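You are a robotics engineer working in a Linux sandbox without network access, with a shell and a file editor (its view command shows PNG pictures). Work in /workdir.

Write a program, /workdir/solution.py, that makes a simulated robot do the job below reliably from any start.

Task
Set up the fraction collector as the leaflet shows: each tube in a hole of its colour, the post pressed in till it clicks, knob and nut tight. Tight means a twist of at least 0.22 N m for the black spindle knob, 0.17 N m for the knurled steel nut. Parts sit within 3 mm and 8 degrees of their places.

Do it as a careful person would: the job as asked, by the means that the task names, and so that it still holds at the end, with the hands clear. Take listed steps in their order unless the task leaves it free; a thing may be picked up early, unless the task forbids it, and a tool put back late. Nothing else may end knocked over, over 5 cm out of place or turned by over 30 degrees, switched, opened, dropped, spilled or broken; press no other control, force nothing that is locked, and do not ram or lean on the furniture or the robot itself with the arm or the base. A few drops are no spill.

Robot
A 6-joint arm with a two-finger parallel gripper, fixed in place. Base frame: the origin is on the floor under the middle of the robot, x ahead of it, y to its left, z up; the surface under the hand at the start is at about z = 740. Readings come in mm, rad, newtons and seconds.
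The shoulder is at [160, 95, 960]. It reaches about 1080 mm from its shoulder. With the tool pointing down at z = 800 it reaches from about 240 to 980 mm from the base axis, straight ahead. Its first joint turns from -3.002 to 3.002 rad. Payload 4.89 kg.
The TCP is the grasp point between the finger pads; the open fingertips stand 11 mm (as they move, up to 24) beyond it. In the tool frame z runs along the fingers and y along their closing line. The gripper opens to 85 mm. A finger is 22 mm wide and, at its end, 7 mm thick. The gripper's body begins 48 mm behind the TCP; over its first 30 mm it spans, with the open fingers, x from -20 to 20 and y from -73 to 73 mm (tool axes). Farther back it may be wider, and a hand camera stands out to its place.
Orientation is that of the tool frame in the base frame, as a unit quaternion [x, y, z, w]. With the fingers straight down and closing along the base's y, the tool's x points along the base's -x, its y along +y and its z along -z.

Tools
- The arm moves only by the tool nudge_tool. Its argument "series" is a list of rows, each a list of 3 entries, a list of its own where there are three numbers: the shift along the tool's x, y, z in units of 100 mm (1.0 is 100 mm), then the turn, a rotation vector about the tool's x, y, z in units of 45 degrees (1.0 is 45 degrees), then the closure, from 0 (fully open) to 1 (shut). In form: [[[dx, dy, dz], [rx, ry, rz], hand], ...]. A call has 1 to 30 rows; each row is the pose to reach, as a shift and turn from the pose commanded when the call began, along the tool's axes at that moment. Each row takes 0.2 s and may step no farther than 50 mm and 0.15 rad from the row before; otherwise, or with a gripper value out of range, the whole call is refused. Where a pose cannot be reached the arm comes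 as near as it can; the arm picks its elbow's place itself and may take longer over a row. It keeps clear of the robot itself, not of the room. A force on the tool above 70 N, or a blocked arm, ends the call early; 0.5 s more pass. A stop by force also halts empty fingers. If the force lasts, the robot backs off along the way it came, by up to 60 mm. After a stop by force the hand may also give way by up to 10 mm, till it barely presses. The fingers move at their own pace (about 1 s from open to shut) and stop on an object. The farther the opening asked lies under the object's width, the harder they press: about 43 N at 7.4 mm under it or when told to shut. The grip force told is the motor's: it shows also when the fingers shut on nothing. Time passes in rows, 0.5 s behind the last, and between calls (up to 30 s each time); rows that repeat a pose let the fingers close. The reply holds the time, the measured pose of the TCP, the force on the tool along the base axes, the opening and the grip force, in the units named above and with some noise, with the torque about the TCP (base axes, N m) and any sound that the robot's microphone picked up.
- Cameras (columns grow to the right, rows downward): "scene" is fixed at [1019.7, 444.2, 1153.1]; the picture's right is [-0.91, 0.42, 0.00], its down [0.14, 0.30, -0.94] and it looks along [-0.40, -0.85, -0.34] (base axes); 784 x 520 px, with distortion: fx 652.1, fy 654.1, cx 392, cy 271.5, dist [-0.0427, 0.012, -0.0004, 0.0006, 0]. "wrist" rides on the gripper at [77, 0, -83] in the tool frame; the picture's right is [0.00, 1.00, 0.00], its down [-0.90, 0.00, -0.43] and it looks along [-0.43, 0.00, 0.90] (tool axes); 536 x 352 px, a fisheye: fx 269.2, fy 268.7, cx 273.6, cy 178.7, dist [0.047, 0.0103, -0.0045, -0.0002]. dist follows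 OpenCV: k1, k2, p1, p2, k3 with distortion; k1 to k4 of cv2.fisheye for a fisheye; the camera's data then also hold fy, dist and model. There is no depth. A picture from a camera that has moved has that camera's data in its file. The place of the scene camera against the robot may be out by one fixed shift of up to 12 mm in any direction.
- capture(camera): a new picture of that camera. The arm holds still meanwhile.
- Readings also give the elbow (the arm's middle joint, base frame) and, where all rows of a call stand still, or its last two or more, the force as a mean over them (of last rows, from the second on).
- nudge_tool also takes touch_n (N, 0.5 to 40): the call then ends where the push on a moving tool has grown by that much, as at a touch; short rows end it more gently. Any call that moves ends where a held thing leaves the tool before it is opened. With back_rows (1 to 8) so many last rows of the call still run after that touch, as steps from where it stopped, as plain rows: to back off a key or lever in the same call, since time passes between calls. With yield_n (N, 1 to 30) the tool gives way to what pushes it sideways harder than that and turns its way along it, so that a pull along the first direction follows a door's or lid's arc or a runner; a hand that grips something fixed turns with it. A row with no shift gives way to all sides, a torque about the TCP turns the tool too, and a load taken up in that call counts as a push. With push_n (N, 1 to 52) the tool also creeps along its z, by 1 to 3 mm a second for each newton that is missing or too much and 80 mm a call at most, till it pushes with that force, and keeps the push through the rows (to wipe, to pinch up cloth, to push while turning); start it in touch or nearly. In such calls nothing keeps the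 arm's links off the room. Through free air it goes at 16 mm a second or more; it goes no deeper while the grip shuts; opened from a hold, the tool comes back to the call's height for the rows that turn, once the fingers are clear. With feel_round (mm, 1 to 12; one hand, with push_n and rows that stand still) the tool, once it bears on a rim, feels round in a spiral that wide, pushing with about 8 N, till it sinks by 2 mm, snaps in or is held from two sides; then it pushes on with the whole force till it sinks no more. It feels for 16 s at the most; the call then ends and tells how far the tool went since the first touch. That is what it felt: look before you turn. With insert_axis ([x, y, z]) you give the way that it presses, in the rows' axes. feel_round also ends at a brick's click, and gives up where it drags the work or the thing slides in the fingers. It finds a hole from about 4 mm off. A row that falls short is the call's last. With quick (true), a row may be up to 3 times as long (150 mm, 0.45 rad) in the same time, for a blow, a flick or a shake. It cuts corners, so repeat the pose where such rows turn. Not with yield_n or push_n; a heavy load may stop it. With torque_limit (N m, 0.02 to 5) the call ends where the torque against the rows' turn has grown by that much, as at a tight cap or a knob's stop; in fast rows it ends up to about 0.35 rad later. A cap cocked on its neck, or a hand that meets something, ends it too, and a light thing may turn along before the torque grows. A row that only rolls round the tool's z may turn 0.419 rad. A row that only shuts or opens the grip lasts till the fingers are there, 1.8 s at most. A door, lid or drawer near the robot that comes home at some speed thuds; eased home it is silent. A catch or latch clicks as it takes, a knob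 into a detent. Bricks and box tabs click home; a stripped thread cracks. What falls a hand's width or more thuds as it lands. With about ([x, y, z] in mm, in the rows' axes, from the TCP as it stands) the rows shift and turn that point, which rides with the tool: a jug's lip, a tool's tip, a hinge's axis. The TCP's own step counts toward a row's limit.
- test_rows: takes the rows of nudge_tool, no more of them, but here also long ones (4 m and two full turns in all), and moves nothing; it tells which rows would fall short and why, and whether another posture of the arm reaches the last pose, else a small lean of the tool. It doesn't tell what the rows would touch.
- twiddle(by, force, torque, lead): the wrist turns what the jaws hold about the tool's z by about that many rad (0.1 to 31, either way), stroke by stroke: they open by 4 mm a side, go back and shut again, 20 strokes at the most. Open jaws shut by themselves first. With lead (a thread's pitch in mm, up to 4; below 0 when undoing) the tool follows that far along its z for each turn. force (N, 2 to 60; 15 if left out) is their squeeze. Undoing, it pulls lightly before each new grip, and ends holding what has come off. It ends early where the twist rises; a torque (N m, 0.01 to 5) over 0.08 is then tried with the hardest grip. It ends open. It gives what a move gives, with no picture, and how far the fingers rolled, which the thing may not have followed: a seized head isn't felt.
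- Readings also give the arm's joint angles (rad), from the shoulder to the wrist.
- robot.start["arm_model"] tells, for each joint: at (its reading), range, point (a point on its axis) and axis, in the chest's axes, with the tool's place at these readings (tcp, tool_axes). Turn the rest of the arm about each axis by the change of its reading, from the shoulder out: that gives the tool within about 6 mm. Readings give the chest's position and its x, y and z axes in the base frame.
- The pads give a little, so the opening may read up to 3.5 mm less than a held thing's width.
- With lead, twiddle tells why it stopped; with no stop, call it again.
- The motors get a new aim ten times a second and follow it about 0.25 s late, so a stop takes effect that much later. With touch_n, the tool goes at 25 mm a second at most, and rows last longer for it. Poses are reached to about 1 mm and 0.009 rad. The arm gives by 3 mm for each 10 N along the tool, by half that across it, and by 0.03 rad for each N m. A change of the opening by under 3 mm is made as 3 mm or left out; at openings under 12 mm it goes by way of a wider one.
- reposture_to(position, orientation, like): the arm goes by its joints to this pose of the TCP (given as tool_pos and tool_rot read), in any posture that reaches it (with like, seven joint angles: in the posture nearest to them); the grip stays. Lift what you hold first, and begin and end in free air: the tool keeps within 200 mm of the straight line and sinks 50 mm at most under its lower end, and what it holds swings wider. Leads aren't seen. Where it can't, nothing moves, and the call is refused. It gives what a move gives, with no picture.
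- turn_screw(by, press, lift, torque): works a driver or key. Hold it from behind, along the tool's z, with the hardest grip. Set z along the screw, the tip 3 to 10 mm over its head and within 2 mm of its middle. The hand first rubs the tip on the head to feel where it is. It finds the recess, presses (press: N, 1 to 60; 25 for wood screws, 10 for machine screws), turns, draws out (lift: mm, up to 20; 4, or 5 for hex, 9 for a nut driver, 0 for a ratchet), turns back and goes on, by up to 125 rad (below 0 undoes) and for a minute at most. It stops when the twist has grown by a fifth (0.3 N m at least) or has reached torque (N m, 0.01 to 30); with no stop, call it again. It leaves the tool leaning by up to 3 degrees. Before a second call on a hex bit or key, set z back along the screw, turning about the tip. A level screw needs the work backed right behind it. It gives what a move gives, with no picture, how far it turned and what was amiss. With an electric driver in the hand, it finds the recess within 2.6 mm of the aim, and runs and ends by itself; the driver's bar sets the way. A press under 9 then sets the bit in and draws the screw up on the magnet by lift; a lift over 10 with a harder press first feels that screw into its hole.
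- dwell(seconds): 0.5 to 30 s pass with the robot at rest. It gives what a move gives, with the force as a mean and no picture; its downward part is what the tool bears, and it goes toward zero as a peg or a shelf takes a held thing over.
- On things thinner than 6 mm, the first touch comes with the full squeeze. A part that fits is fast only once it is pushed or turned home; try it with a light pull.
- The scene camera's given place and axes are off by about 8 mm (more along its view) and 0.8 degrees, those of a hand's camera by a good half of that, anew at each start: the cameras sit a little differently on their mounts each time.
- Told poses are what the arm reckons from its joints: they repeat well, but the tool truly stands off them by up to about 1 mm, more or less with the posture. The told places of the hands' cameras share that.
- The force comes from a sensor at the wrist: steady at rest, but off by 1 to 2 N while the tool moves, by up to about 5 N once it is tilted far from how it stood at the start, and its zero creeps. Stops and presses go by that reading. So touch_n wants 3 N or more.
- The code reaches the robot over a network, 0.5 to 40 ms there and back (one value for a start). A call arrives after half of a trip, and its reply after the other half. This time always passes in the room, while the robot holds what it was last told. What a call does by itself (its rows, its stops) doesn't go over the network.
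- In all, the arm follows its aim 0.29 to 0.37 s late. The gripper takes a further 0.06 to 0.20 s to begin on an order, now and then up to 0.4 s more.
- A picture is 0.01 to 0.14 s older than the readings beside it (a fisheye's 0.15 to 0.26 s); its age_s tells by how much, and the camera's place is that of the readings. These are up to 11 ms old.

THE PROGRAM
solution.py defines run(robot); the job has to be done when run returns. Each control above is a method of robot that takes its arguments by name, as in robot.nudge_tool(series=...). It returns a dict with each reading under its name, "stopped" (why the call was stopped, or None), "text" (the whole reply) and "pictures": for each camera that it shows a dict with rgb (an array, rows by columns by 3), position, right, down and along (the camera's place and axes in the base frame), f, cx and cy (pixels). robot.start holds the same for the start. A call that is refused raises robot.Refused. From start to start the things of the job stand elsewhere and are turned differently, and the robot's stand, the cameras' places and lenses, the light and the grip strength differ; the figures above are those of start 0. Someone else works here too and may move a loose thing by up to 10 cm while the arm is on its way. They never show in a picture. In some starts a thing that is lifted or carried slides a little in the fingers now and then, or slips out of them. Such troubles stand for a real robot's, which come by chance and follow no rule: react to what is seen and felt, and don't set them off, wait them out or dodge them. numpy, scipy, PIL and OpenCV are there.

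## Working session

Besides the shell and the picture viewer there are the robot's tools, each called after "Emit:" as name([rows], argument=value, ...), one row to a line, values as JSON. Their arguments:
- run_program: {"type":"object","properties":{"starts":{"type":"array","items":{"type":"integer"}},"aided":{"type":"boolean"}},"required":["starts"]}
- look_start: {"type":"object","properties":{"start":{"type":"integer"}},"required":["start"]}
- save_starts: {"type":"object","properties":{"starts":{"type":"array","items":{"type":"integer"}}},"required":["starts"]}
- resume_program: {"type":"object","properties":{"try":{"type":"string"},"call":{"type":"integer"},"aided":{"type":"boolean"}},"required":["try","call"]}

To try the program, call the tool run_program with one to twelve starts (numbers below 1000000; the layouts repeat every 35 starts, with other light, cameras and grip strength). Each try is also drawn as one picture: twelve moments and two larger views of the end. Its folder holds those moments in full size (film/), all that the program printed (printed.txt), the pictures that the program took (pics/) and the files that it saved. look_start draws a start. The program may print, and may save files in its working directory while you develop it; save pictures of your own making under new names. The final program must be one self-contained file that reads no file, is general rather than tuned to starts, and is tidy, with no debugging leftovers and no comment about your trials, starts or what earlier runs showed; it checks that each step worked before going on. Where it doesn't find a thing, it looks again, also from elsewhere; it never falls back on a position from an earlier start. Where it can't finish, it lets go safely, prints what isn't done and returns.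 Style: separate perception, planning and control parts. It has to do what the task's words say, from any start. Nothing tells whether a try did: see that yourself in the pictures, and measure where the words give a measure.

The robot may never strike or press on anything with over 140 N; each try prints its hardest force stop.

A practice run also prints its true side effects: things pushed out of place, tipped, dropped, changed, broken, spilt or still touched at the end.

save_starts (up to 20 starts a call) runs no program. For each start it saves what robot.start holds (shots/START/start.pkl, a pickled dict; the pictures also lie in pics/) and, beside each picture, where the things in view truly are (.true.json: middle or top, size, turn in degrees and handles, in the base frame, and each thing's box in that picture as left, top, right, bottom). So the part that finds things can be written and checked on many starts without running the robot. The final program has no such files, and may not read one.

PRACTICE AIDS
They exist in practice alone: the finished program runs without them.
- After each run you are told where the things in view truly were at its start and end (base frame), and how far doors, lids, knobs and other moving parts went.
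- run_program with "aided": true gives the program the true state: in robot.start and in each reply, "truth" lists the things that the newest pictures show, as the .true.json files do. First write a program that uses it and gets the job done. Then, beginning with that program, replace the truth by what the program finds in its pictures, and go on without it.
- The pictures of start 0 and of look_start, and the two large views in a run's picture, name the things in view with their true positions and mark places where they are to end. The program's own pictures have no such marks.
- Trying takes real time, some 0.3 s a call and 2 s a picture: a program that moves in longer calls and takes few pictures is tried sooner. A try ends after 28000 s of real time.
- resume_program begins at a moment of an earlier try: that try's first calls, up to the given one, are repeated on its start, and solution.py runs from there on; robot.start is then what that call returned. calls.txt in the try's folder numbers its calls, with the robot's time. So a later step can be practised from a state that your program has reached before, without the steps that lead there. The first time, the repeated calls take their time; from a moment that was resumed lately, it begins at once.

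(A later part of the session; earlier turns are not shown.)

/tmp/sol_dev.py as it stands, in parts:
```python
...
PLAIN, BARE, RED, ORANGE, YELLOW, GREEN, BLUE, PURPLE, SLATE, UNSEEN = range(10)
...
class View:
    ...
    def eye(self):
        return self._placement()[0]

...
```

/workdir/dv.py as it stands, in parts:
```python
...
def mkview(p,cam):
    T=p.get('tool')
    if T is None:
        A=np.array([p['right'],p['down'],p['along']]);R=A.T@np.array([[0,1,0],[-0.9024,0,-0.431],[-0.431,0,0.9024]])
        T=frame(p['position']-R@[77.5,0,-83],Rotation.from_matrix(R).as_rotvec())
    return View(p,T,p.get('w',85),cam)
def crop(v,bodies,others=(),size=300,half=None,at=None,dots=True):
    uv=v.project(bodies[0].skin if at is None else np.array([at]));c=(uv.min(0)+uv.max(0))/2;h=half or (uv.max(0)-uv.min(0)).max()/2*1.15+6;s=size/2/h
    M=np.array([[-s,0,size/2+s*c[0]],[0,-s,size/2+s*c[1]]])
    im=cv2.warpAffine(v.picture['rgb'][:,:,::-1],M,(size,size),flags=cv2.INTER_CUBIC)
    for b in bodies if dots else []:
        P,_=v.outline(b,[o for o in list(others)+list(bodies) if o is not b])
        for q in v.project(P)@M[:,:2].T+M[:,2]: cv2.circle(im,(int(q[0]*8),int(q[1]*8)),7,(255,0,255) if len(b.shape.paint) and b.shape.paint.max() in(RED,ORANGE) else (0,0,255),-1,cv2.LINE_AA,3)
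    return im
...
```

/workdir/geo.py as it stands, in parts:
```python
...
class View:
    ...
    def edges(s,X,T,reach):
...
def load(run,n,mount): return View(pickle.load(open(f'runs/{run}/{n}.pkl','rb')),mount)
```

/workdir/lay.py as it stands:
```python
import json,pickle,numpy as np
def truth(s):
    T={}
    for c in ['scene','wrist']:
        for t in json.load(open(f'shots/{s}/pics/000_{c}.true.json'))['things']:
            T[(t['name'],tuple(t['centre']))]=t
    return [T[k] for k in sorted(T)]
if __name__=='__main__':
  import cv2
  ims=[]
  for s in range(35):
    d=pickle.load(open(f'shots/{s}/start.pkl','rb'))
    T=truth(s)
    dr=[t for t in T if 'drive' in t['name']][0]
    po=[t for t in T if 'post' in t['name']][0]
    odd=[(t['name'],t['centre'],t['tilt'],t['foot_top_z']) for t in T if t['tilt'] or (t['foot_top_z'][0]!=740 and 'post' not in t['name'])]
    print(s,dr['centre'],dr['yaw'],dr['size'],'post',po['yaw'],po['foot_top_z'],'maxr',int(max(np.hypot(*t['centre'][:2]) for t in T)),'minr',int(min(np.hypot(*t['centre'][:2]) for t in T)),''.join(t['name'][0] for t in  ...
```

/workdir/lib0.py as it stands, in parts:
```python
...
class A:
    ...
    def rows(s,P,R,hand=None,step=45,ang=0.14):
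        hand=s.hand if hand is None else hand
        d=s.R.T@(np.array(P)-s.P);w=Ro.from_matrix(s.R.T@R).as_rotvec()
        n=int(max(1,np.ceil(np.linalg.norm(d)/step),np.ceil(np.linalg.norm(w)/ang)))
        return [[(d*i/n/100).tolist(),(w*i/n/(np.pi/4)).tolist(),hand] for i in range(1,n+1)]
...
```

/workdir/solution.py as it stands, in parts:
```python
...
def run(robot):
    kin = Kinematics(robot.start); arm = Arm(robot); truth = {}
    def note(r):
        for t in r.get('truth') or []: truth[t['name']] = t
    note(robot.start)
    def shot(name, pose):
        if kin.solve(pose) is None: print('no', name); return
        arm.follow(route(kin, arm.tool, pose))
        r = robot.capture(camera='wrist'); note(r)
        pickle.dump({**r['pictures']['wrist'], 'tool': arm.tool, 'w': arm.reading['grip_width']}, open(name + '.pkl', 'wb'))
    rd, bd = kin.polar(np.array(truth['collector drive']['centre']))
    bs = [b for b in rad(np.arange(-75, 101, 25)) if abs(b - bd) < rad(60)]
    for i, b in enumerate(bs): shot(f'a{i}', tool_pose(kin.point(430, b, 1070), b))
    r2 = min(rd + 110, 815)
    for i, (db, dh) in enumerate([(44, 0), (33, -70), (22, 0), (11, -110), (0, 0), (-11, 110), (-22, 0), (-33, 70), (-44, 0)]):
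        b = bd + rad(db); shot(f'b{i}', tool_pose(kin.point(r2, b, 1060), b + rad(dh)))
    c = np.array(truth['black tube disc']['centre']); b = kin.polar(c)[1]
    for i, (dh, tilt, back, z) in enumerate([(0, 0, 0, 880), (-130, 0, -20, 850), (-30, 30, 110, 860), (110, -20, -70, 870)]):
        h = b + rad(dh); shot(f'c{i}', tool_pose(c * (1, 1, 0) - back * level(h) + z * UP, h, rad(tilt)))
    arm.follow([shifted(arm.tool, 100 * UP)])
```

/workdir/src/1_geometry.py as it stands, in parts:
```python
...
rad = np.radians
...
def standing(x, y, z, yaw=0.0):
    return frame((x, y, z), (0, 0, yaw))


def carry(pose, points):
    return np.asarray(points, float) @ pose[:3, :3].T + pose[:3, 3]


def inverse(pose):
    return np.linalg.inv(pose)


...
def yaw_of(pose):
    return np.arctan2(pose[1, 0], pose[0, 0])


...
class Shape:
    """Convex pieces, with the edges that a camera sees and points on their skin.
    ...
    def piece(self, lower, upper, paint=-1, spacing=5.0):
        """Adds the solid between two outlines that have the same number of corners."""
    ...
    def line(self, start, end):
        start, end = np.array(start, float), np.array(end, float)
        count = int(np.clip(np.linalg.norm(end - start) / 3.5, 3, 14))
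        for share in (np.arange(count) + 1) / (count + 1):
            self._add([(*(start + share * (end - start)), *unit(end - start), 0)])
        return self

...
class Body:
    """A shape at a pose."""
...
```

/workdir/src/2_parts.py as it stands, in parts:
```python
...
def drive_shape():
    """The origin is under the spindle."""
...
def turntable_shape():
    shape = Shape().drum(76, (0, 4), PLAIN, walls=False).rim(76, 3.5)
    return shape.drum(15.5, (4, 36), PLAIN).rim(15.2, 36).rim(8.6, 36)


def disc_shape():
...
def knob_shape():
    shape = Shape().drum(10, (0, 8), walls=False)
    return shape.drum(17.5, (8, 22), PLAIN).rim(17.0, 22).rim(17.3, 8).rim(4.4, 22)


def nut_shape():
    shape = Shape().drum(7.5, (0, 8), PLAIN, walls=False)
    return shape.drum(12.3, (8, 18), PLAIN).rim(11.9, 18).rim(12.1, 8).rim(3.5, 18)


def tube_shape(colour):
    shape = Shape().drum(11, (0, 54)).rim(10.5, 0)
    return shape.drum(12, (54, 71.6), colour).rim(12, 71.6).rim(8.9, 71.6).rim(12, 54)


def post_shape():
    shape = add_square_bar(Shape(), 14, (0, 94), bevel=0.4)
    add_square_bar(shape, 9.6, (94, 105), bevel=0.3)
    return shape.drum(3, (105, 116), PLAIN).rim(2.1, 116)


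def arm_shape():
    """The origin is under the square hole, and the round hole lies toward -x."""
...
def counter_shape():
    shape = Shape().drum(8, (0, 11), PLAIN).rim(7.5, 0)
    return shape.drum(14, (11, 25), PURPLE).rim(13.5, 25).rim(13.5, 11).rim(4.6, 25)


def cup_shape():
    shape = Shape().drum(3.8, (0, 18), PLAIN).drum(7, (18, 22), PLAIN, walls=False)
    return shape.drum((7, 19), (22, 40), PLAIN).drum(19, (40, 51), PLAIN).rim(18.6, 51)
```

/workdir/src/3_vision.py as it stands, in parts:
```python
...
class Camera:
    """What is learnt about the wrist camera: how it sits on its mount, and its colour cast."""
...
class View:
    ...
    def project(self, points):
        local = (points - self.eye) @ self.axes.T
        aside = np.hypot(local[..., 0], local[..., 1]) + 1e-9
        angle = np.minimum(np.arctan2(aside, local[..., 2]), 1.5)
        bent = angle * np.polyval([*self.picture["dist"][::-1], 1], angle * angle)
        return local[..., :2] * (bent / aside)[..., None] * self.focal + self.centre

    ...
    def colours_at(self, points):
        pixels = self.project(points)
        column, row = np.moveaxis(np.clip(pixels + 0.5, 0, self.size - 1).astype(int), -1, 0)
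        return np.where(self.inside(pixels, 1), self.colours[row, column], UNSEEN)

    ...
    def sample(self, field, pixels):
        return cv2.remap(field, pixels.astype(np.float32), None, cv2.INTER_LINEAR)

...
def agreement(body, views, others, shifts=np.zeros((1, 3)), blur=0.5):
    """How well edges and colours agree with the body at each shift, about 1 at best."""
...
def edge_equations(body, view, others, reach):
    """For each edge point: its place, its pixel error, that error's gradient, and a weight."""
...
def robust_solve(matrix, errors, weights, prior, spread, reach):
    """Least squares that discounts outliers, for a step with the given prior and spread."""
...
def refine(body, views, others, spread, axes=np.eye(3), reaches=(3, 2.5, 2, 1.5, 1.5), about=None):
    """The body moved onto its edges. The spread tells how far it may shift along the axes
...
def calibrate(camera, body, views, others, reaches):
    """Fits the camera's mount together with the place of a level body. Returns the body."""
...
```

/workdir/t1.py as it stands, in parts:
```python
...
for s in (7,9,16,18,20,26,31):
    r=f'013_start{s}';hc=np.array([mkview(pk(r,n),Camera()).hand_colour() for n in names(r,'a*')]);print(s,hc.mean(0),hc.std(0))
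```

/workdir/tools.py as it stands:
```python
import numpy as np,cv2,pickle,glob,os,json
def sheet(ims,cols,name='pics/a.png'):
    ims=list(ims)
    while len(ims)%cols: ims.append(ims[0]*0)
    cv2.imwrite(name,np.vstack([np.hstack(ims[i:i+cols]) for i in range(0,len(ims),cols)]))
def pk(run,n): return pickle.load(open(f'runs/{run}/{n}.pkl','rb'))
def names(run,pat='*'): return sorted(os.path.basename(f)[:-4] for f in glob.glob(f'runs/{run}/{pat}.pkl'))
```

View /workdir/pics/a.png

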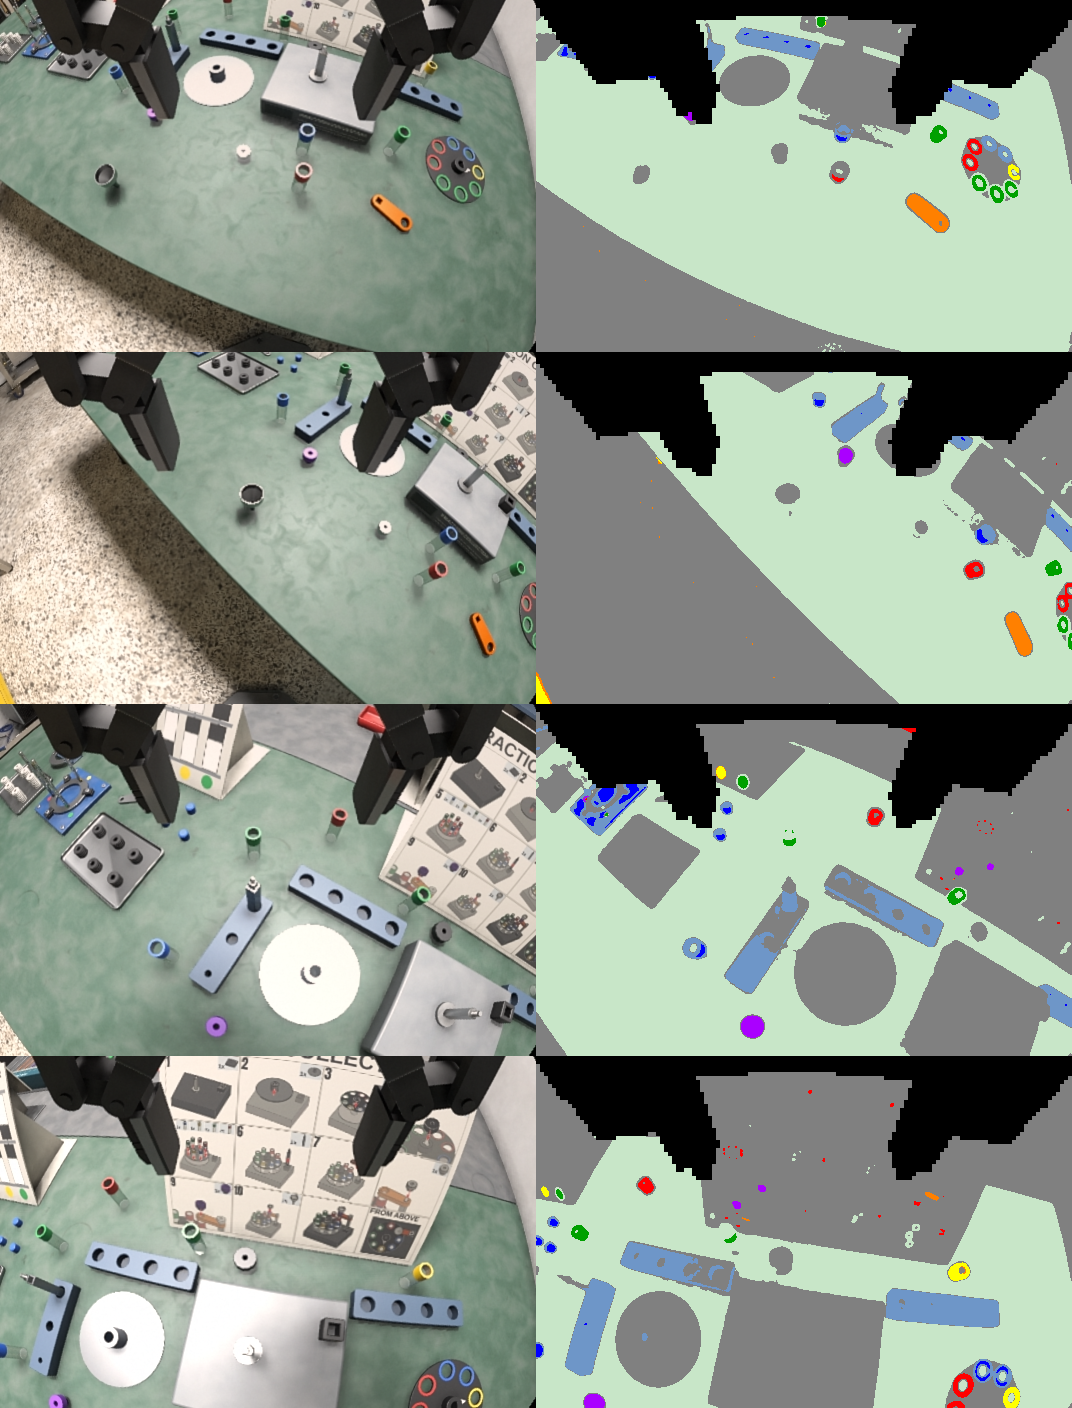

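```bash
cd /workdir; cat > t2.py <<'EOF'
from dv import *
cam=Camera();cam.mount=np.load('mount0.npy')[:6];cam.cast=np.array([.013,0])
L=[('turntable',turntable_shape(),(793,-239,740,0)),('disc',disc_shape(),(396,-592,740,rad(-36))),('arm',arm_shape(),(391+30.6*np.cos(rad(22)),-395+30.6*np.sin(rad(22)),740,rad(22))),
('counter',counter_shape(),(750,-92,740,0)),('cup',cup_shape(),(639,17,740,0)),('post',post_shape(),(909,-180,744,rad(-135))),('spindle',drive_shape(),(672.1,-402.75,740,rad(-135))),('tube',tube_shape(RED),(502,-272,740,0))]
ims=[]
for n,sh,p in L:
    V=[mkview(pk('006_start0',f'{n}_{k}'),cam) for k in (0,25,50)]
    b=Body(sh,standing(*p));t=time.time();b=refine(b,V,[],(5,5,3,1e-4,1e-4,.2 if n in('disc','arm','post','spindle') else 1e-4))
    print(n,b.origin-p[:3],np.degrees(yaw_of(b.pose)-p[3]).round(2),[np.round(agreement(b,[v],[]),2).ravel().tolist() for v in V],round(time.time()-t,2))
    ims+=[crop(v,[b],size=270) for v in V]
for n,sh,p,nn in [('knob',knob_shape(),(789,-475,740,0),['knob_0','knob_a']),('nut',nut_shape(),(597.7,-215.1,740,0),['nut_0','nut_1','nut_2'])]:
    V=[mkview(pk('007_start0',k),cam) for k in nn]
    b=Body(sh,standing(*p));b=refine(b,V,[],(5,5,3,1e-4,1e-4,1e-4))
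    print(n,b.origin-p[:3],[np.round(agreement(b,[v],[]),2).ravel().tolist() for v in V]);ims+=[crop(v,[b],size=270) for v in V]
sheet(ims,6)
EOF
time python3 t2.py
```

```text
turntable [0.587 0.026 0.551] -0.0 [[0.87, 1.0], [0.64, 1.0], [0.69, 1.0]] 0.31
disc [-0.285 -0.164 -0.051] 0.52 [[0.88, 0.94], [0.82, 0.84], [0.77, 0.84]] 0.29
arm [-0.401 -0.123 -0.028] -0.03 [[0.9, 0.81], [0.82, 0.83], [0.81, 0.32]] 0.23
counter [0.5   0.727 0.235] 0.0 [[0.88, 1.0], [0.68, 0.79], [0.69, 0.7]] 0.25
cup [-0.545  0.267 -0.261] -0.0 [[0.78, 1.0], [0.57, 0.5], [0.74, 0.32]] 0.3
post [0.092 0.153 0.602] 0.25 [[0.5, 0.47], [0.53, 0.3], [0.6, 0.32]] 0.34
spindle [ 0.357 -0.075 -0.185] 0.25 [[0.62, 0.77], [0.53, 0.97], [0.59, 0.93]] 0.3
tube [ 0.126  0.555 -0.182] 0.0 [[0.83, 0.8], [0.74, 0.43], [0.75, 0.59]] 0.3
knob [-0.234  0.621  1.477] [[0.7, 0.15], [0.68, 0.37]]
nut [-0.093 -0.085  0.09 ] [[0.72, 0.69], [0.72, 0.05], [0.91, 0.94]]
real	0m3.629s
user	0m6.213s
sys	0m0.241s
```

View /workdir/pics/a.png

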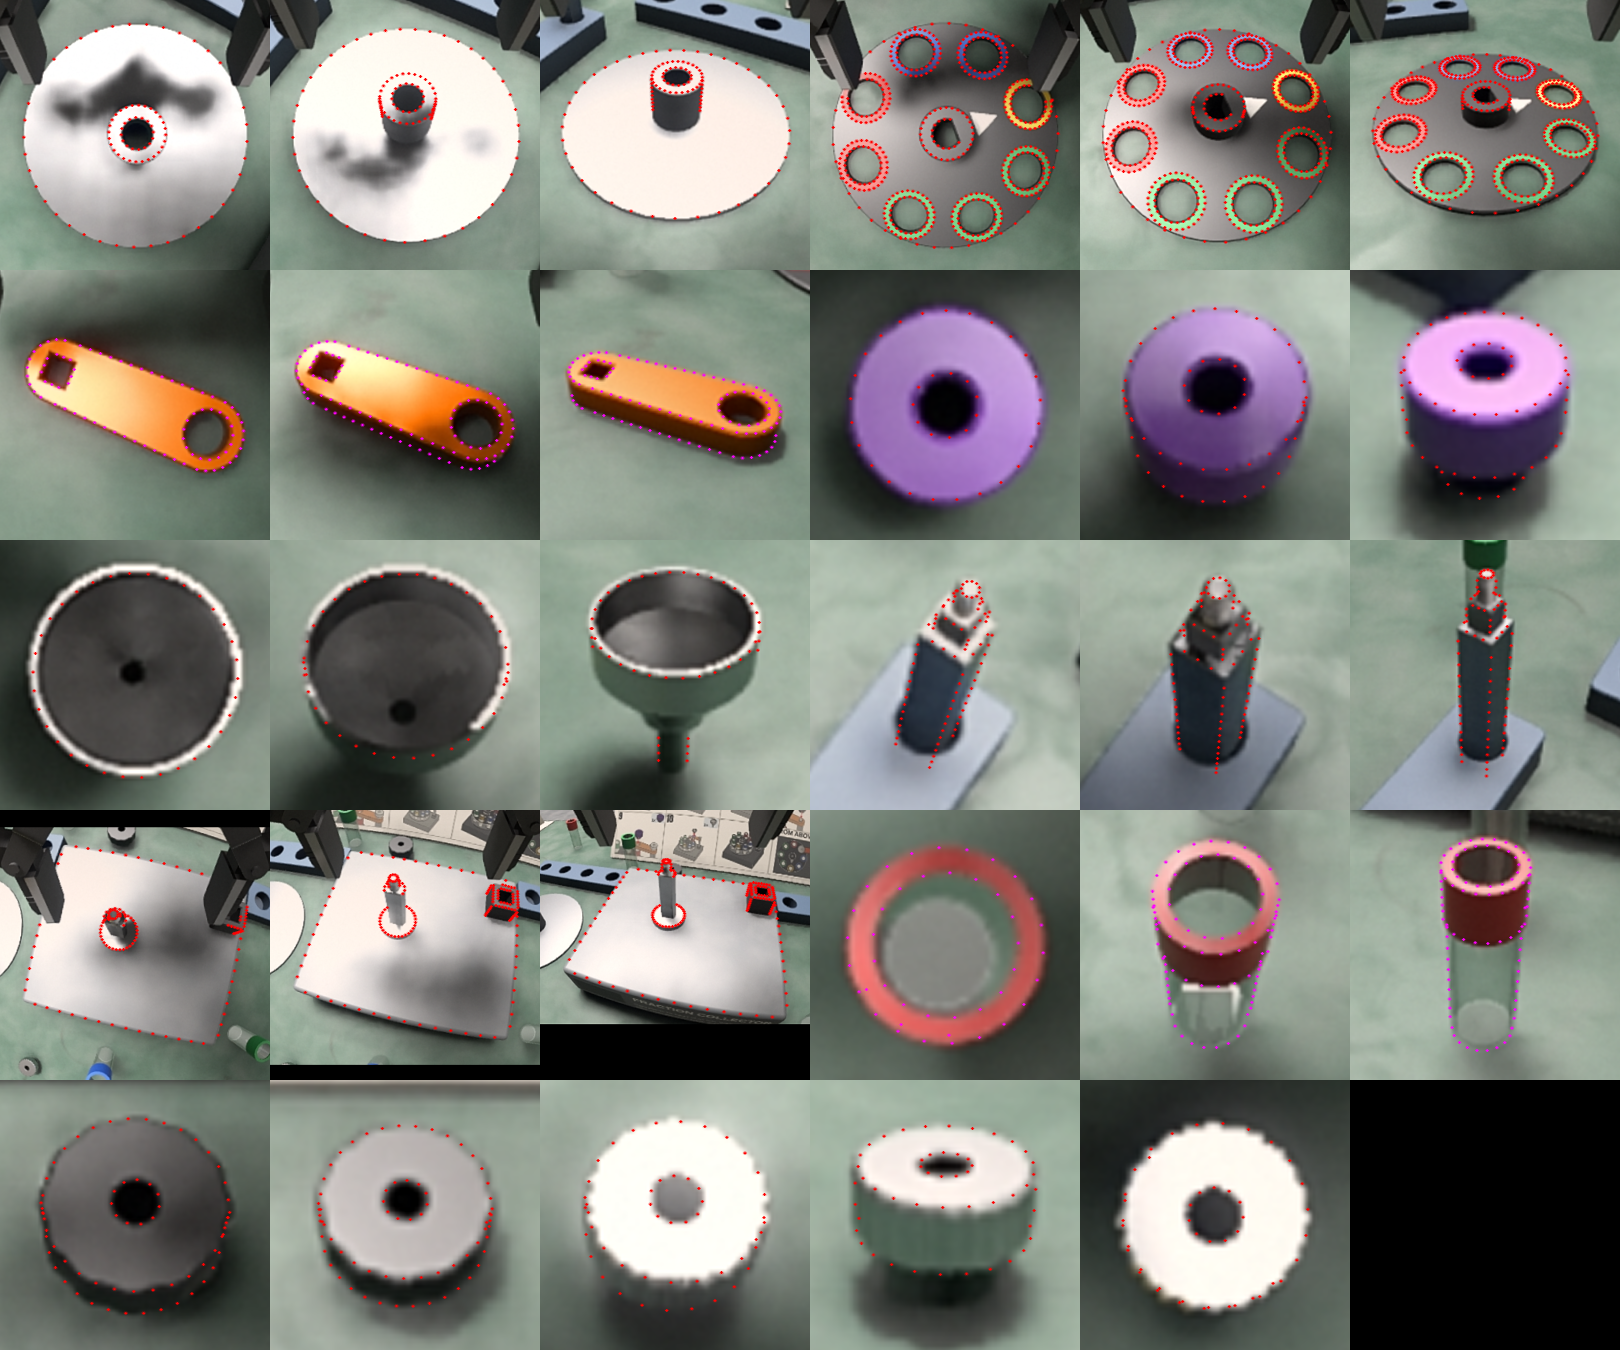

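```bash
cd /workdir; cat > t3.py <<'EOF'
from dv import *
from scipy.optimize import minimize
# measure the leaflet in the nominal drive frame
ims=[]
for s,yaw in ((7,-90),(20,-45),(0,-135),(18,-90)):
    cam=Camera();r=f'013_start{s}';V=[mkview(pk(r,n),cam) for n in names(r,'[ab]*')];C=[mkview(pk(r,n),cam) for n in names(r,'c*')]
    T={t['name']:t for t in truth(s)};d=T['black tube disc']
    b=Body(disc_shape(),standing(*d['centre'][:2],740,rad(d['yaw'])))
    b=calibrate(cam,b,V,[],(5,4,3,2,1.5));m1=cam.mount.copy();e1=b.origin-[*d['centre'][:2],740]
    b=calibrate(cam,b,V+C,[],(3,2,1.5,1.5));print(s,m1,e1,'\n  ',cam.mount,b.origin-[*d['centre'][:2],740])
    dr=T['collector drive'];F=standing(*dr['centre'][:2],740,rad(yaw))
    def mk(q):
        x0,x1,y,a,L=q;sh=Shape();top=np.array([0,np.sin(a),np.cos(a)])*L
        A,B=np.array([x0,y,1.]),np.array([x1,y,1.]);sh.piece([A,B,B+[0,200,0],A+[0,200,0]],[A+top,B+top,B+top+[0,20,0],A+top+[0,20,0]],spacing=50)
        sh.line(A,B).line(A,A+top).line(B,B+top).line(A+top,B+top);return Body(sh,F)
    q=np.array([-228,172,157,rad(28),295.])
    for reach in (8,6,4,3,2,2):
        b=mk(q);E=[edge_equations(b,v,[],reach) for v in V];rows=[]
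        for (P,e,g,w) in E:
            if len(P)==0: continue
            idx=cKDTree(carry(F,b.shape.edges[:,:3])).query(P)[1]
            J=np.stack([((carry(F,mk(q+np.eye(5)[k]*1e-3).shape.edges[idx,:3])-P)*g).sum(1)/1e-3 for k in range(5)],1);rows.append((J,e,w))
        q=q+robust_solve(*(np.concatenate(c) for c in zip(*rows)),np.zeros(5),np.array([30,30,30,.1,30]),reach)
    print('  leaflet',q,np.degrees(q[3]))
    if s in(7,0): ims+=[crop(v,[mk(q)],size=400) for v in (V[2],V[8],V[9],V[10])]
sheet(ims,4)
EOF
time python3 t3.py
```

```text
7 [-0.75  -2.317  1.617  0.01   0.    -0.002] [ 0.44  -0.936  0.023] 
   [-2.182 -2.246  3.644  0.009 -0.002 -0.002] [ 0.767 -1.195 -1.361]
  leaflet [-210.325  177.398  169.819    0.494  281.861] 28.32816306641228
20 [ 2.745  2.986  7.036  0.013 -0.001  0.004] [-1.101 -0.45   0.074] 
   [ 1.697  3.996  8.137  0.01  -0.003  0.003] [-0.922 -0.554 -0.808]
  leaflet [-227.081  173.133  174.979    0.357  296.918] 20.43156411344408
0 [ 4.166 -3.398 -5.823  0.002  0.01   0.003] [-0.746 -0.018 -0.058] 
   [ 3.649 -3.796 -4.83   0.003  0.009  0.003] [-0.256 -0.167 -0.402]
  leaflet [-226.077  171.172  176.497    0.474  280.868] 27.14530155235336
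18 [ 2.634  4.26  -8.701  0.008  0.001 -0.002] [-0.146  1.012 -0.196] 
   [ 0.647  4.013 -8.394  0.008 -0.002 -0.003] [-0.079  0.622 -0.595]
  leaflet [-215.631  161.452  168.661    0.371  298.125] 21.24362431800052
real	0m4.685s
user	0m4.537s
sys	0m0.190s
```

View /workdir/pics/a.png

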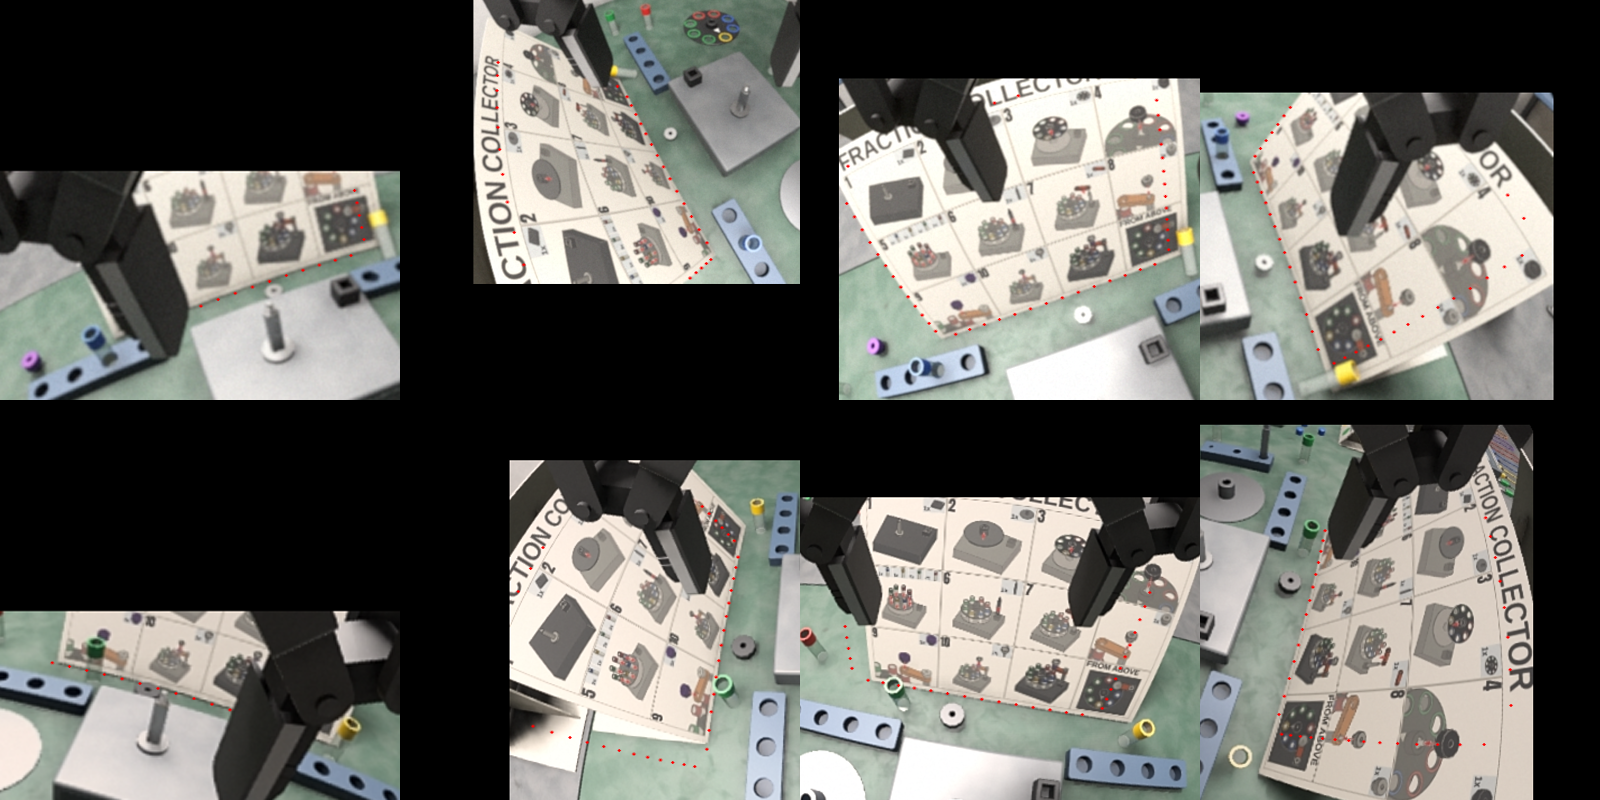

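```bash
cd /workdir; cat > t3.py <<'EOF'
from dv import *
from scipy.optimize import minimize
ims=[]
for s,yaw in ((7,-90),(20,-45),(0,-135),(18,-90)):
    cam=Camera();r=f'013_start{s}';V=[mkview(pk(r,n),cam) for n in names(r,'[ab]*')];C=[mkview(pk(r,n),cam) for n in names(r,'c*')]
    T={t['name']:t for t in truth(s)};d=T['black tube disc']
    b=Body(disc_shape(),standing(*d['centre'][:2],740,rad(d['yaw'])))
    b=calibrate(cam,b,V,[],(5,4,3,2,1.5));b=calibrate(cam,b,V+C,[],(3,2,1.5,1.5))
    dr=T['collector drive'];F=standing(*dr['centre'][:2],740,rad(yaw))
    def rect(y,a,xs,ls):
        x,l=np.meshgrid(xs,ls);P=carry(F,np.stack([x,y+l*np.sin(a),l*np.cos(a)],-1));o=[]
        for v in V[5:]:
            if carry(inverse(F),v.eye)[1]>y+150: continue
            im=v.sample(v.image,v.project(P)).mean(2);im[v.colours_at(P)==UNSEEN]=np.nan;o.append(im)
        return np.array(o)
    def cost(q):
        o=rect(q[0],q[1]/100,np.arange(-170,170,3.),np.arange(20,280,3.));o=o[np.isfinite(o).mean((1,2))>.3];o=o/np.nanmean(o,(1,2),keepdims=True)
        return np.nanmean(np.abs(o-np.nanmean(o,0)))
    import warnings;warnings.simplefilter('ignore')
    q=min([(y,a) for y in (170,176,182) for a in range(20,60,4)],key=cost);q=minimize(cost,q,method='Nelder-Mead',options={'xatol':.2}).x;print(s,q,np.degrees(q[1]/100))
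    im=np.nan_to_num(np.nanmedian(rect(q[0],q[1]/100,np.arange(-250,250,1.25),np.arange(400,-50,-1.25)),0)).astype(np.uint8);im[::40,::4]=0;im[::4,::40]=0;ims.append(im)
sheet(ims,4)
EOF
time python3 t3.py
```

```text
7 [164.32   52.592] 30.133033849969753
20 [170.255  52.317] 29.975368167395754
0 [170.628  52.314] 29.973551828850148
18 [163.679  51.834] 29.698421372552996
real	0m9.140s
user	0m11.310s
sys	0m0.334s
```

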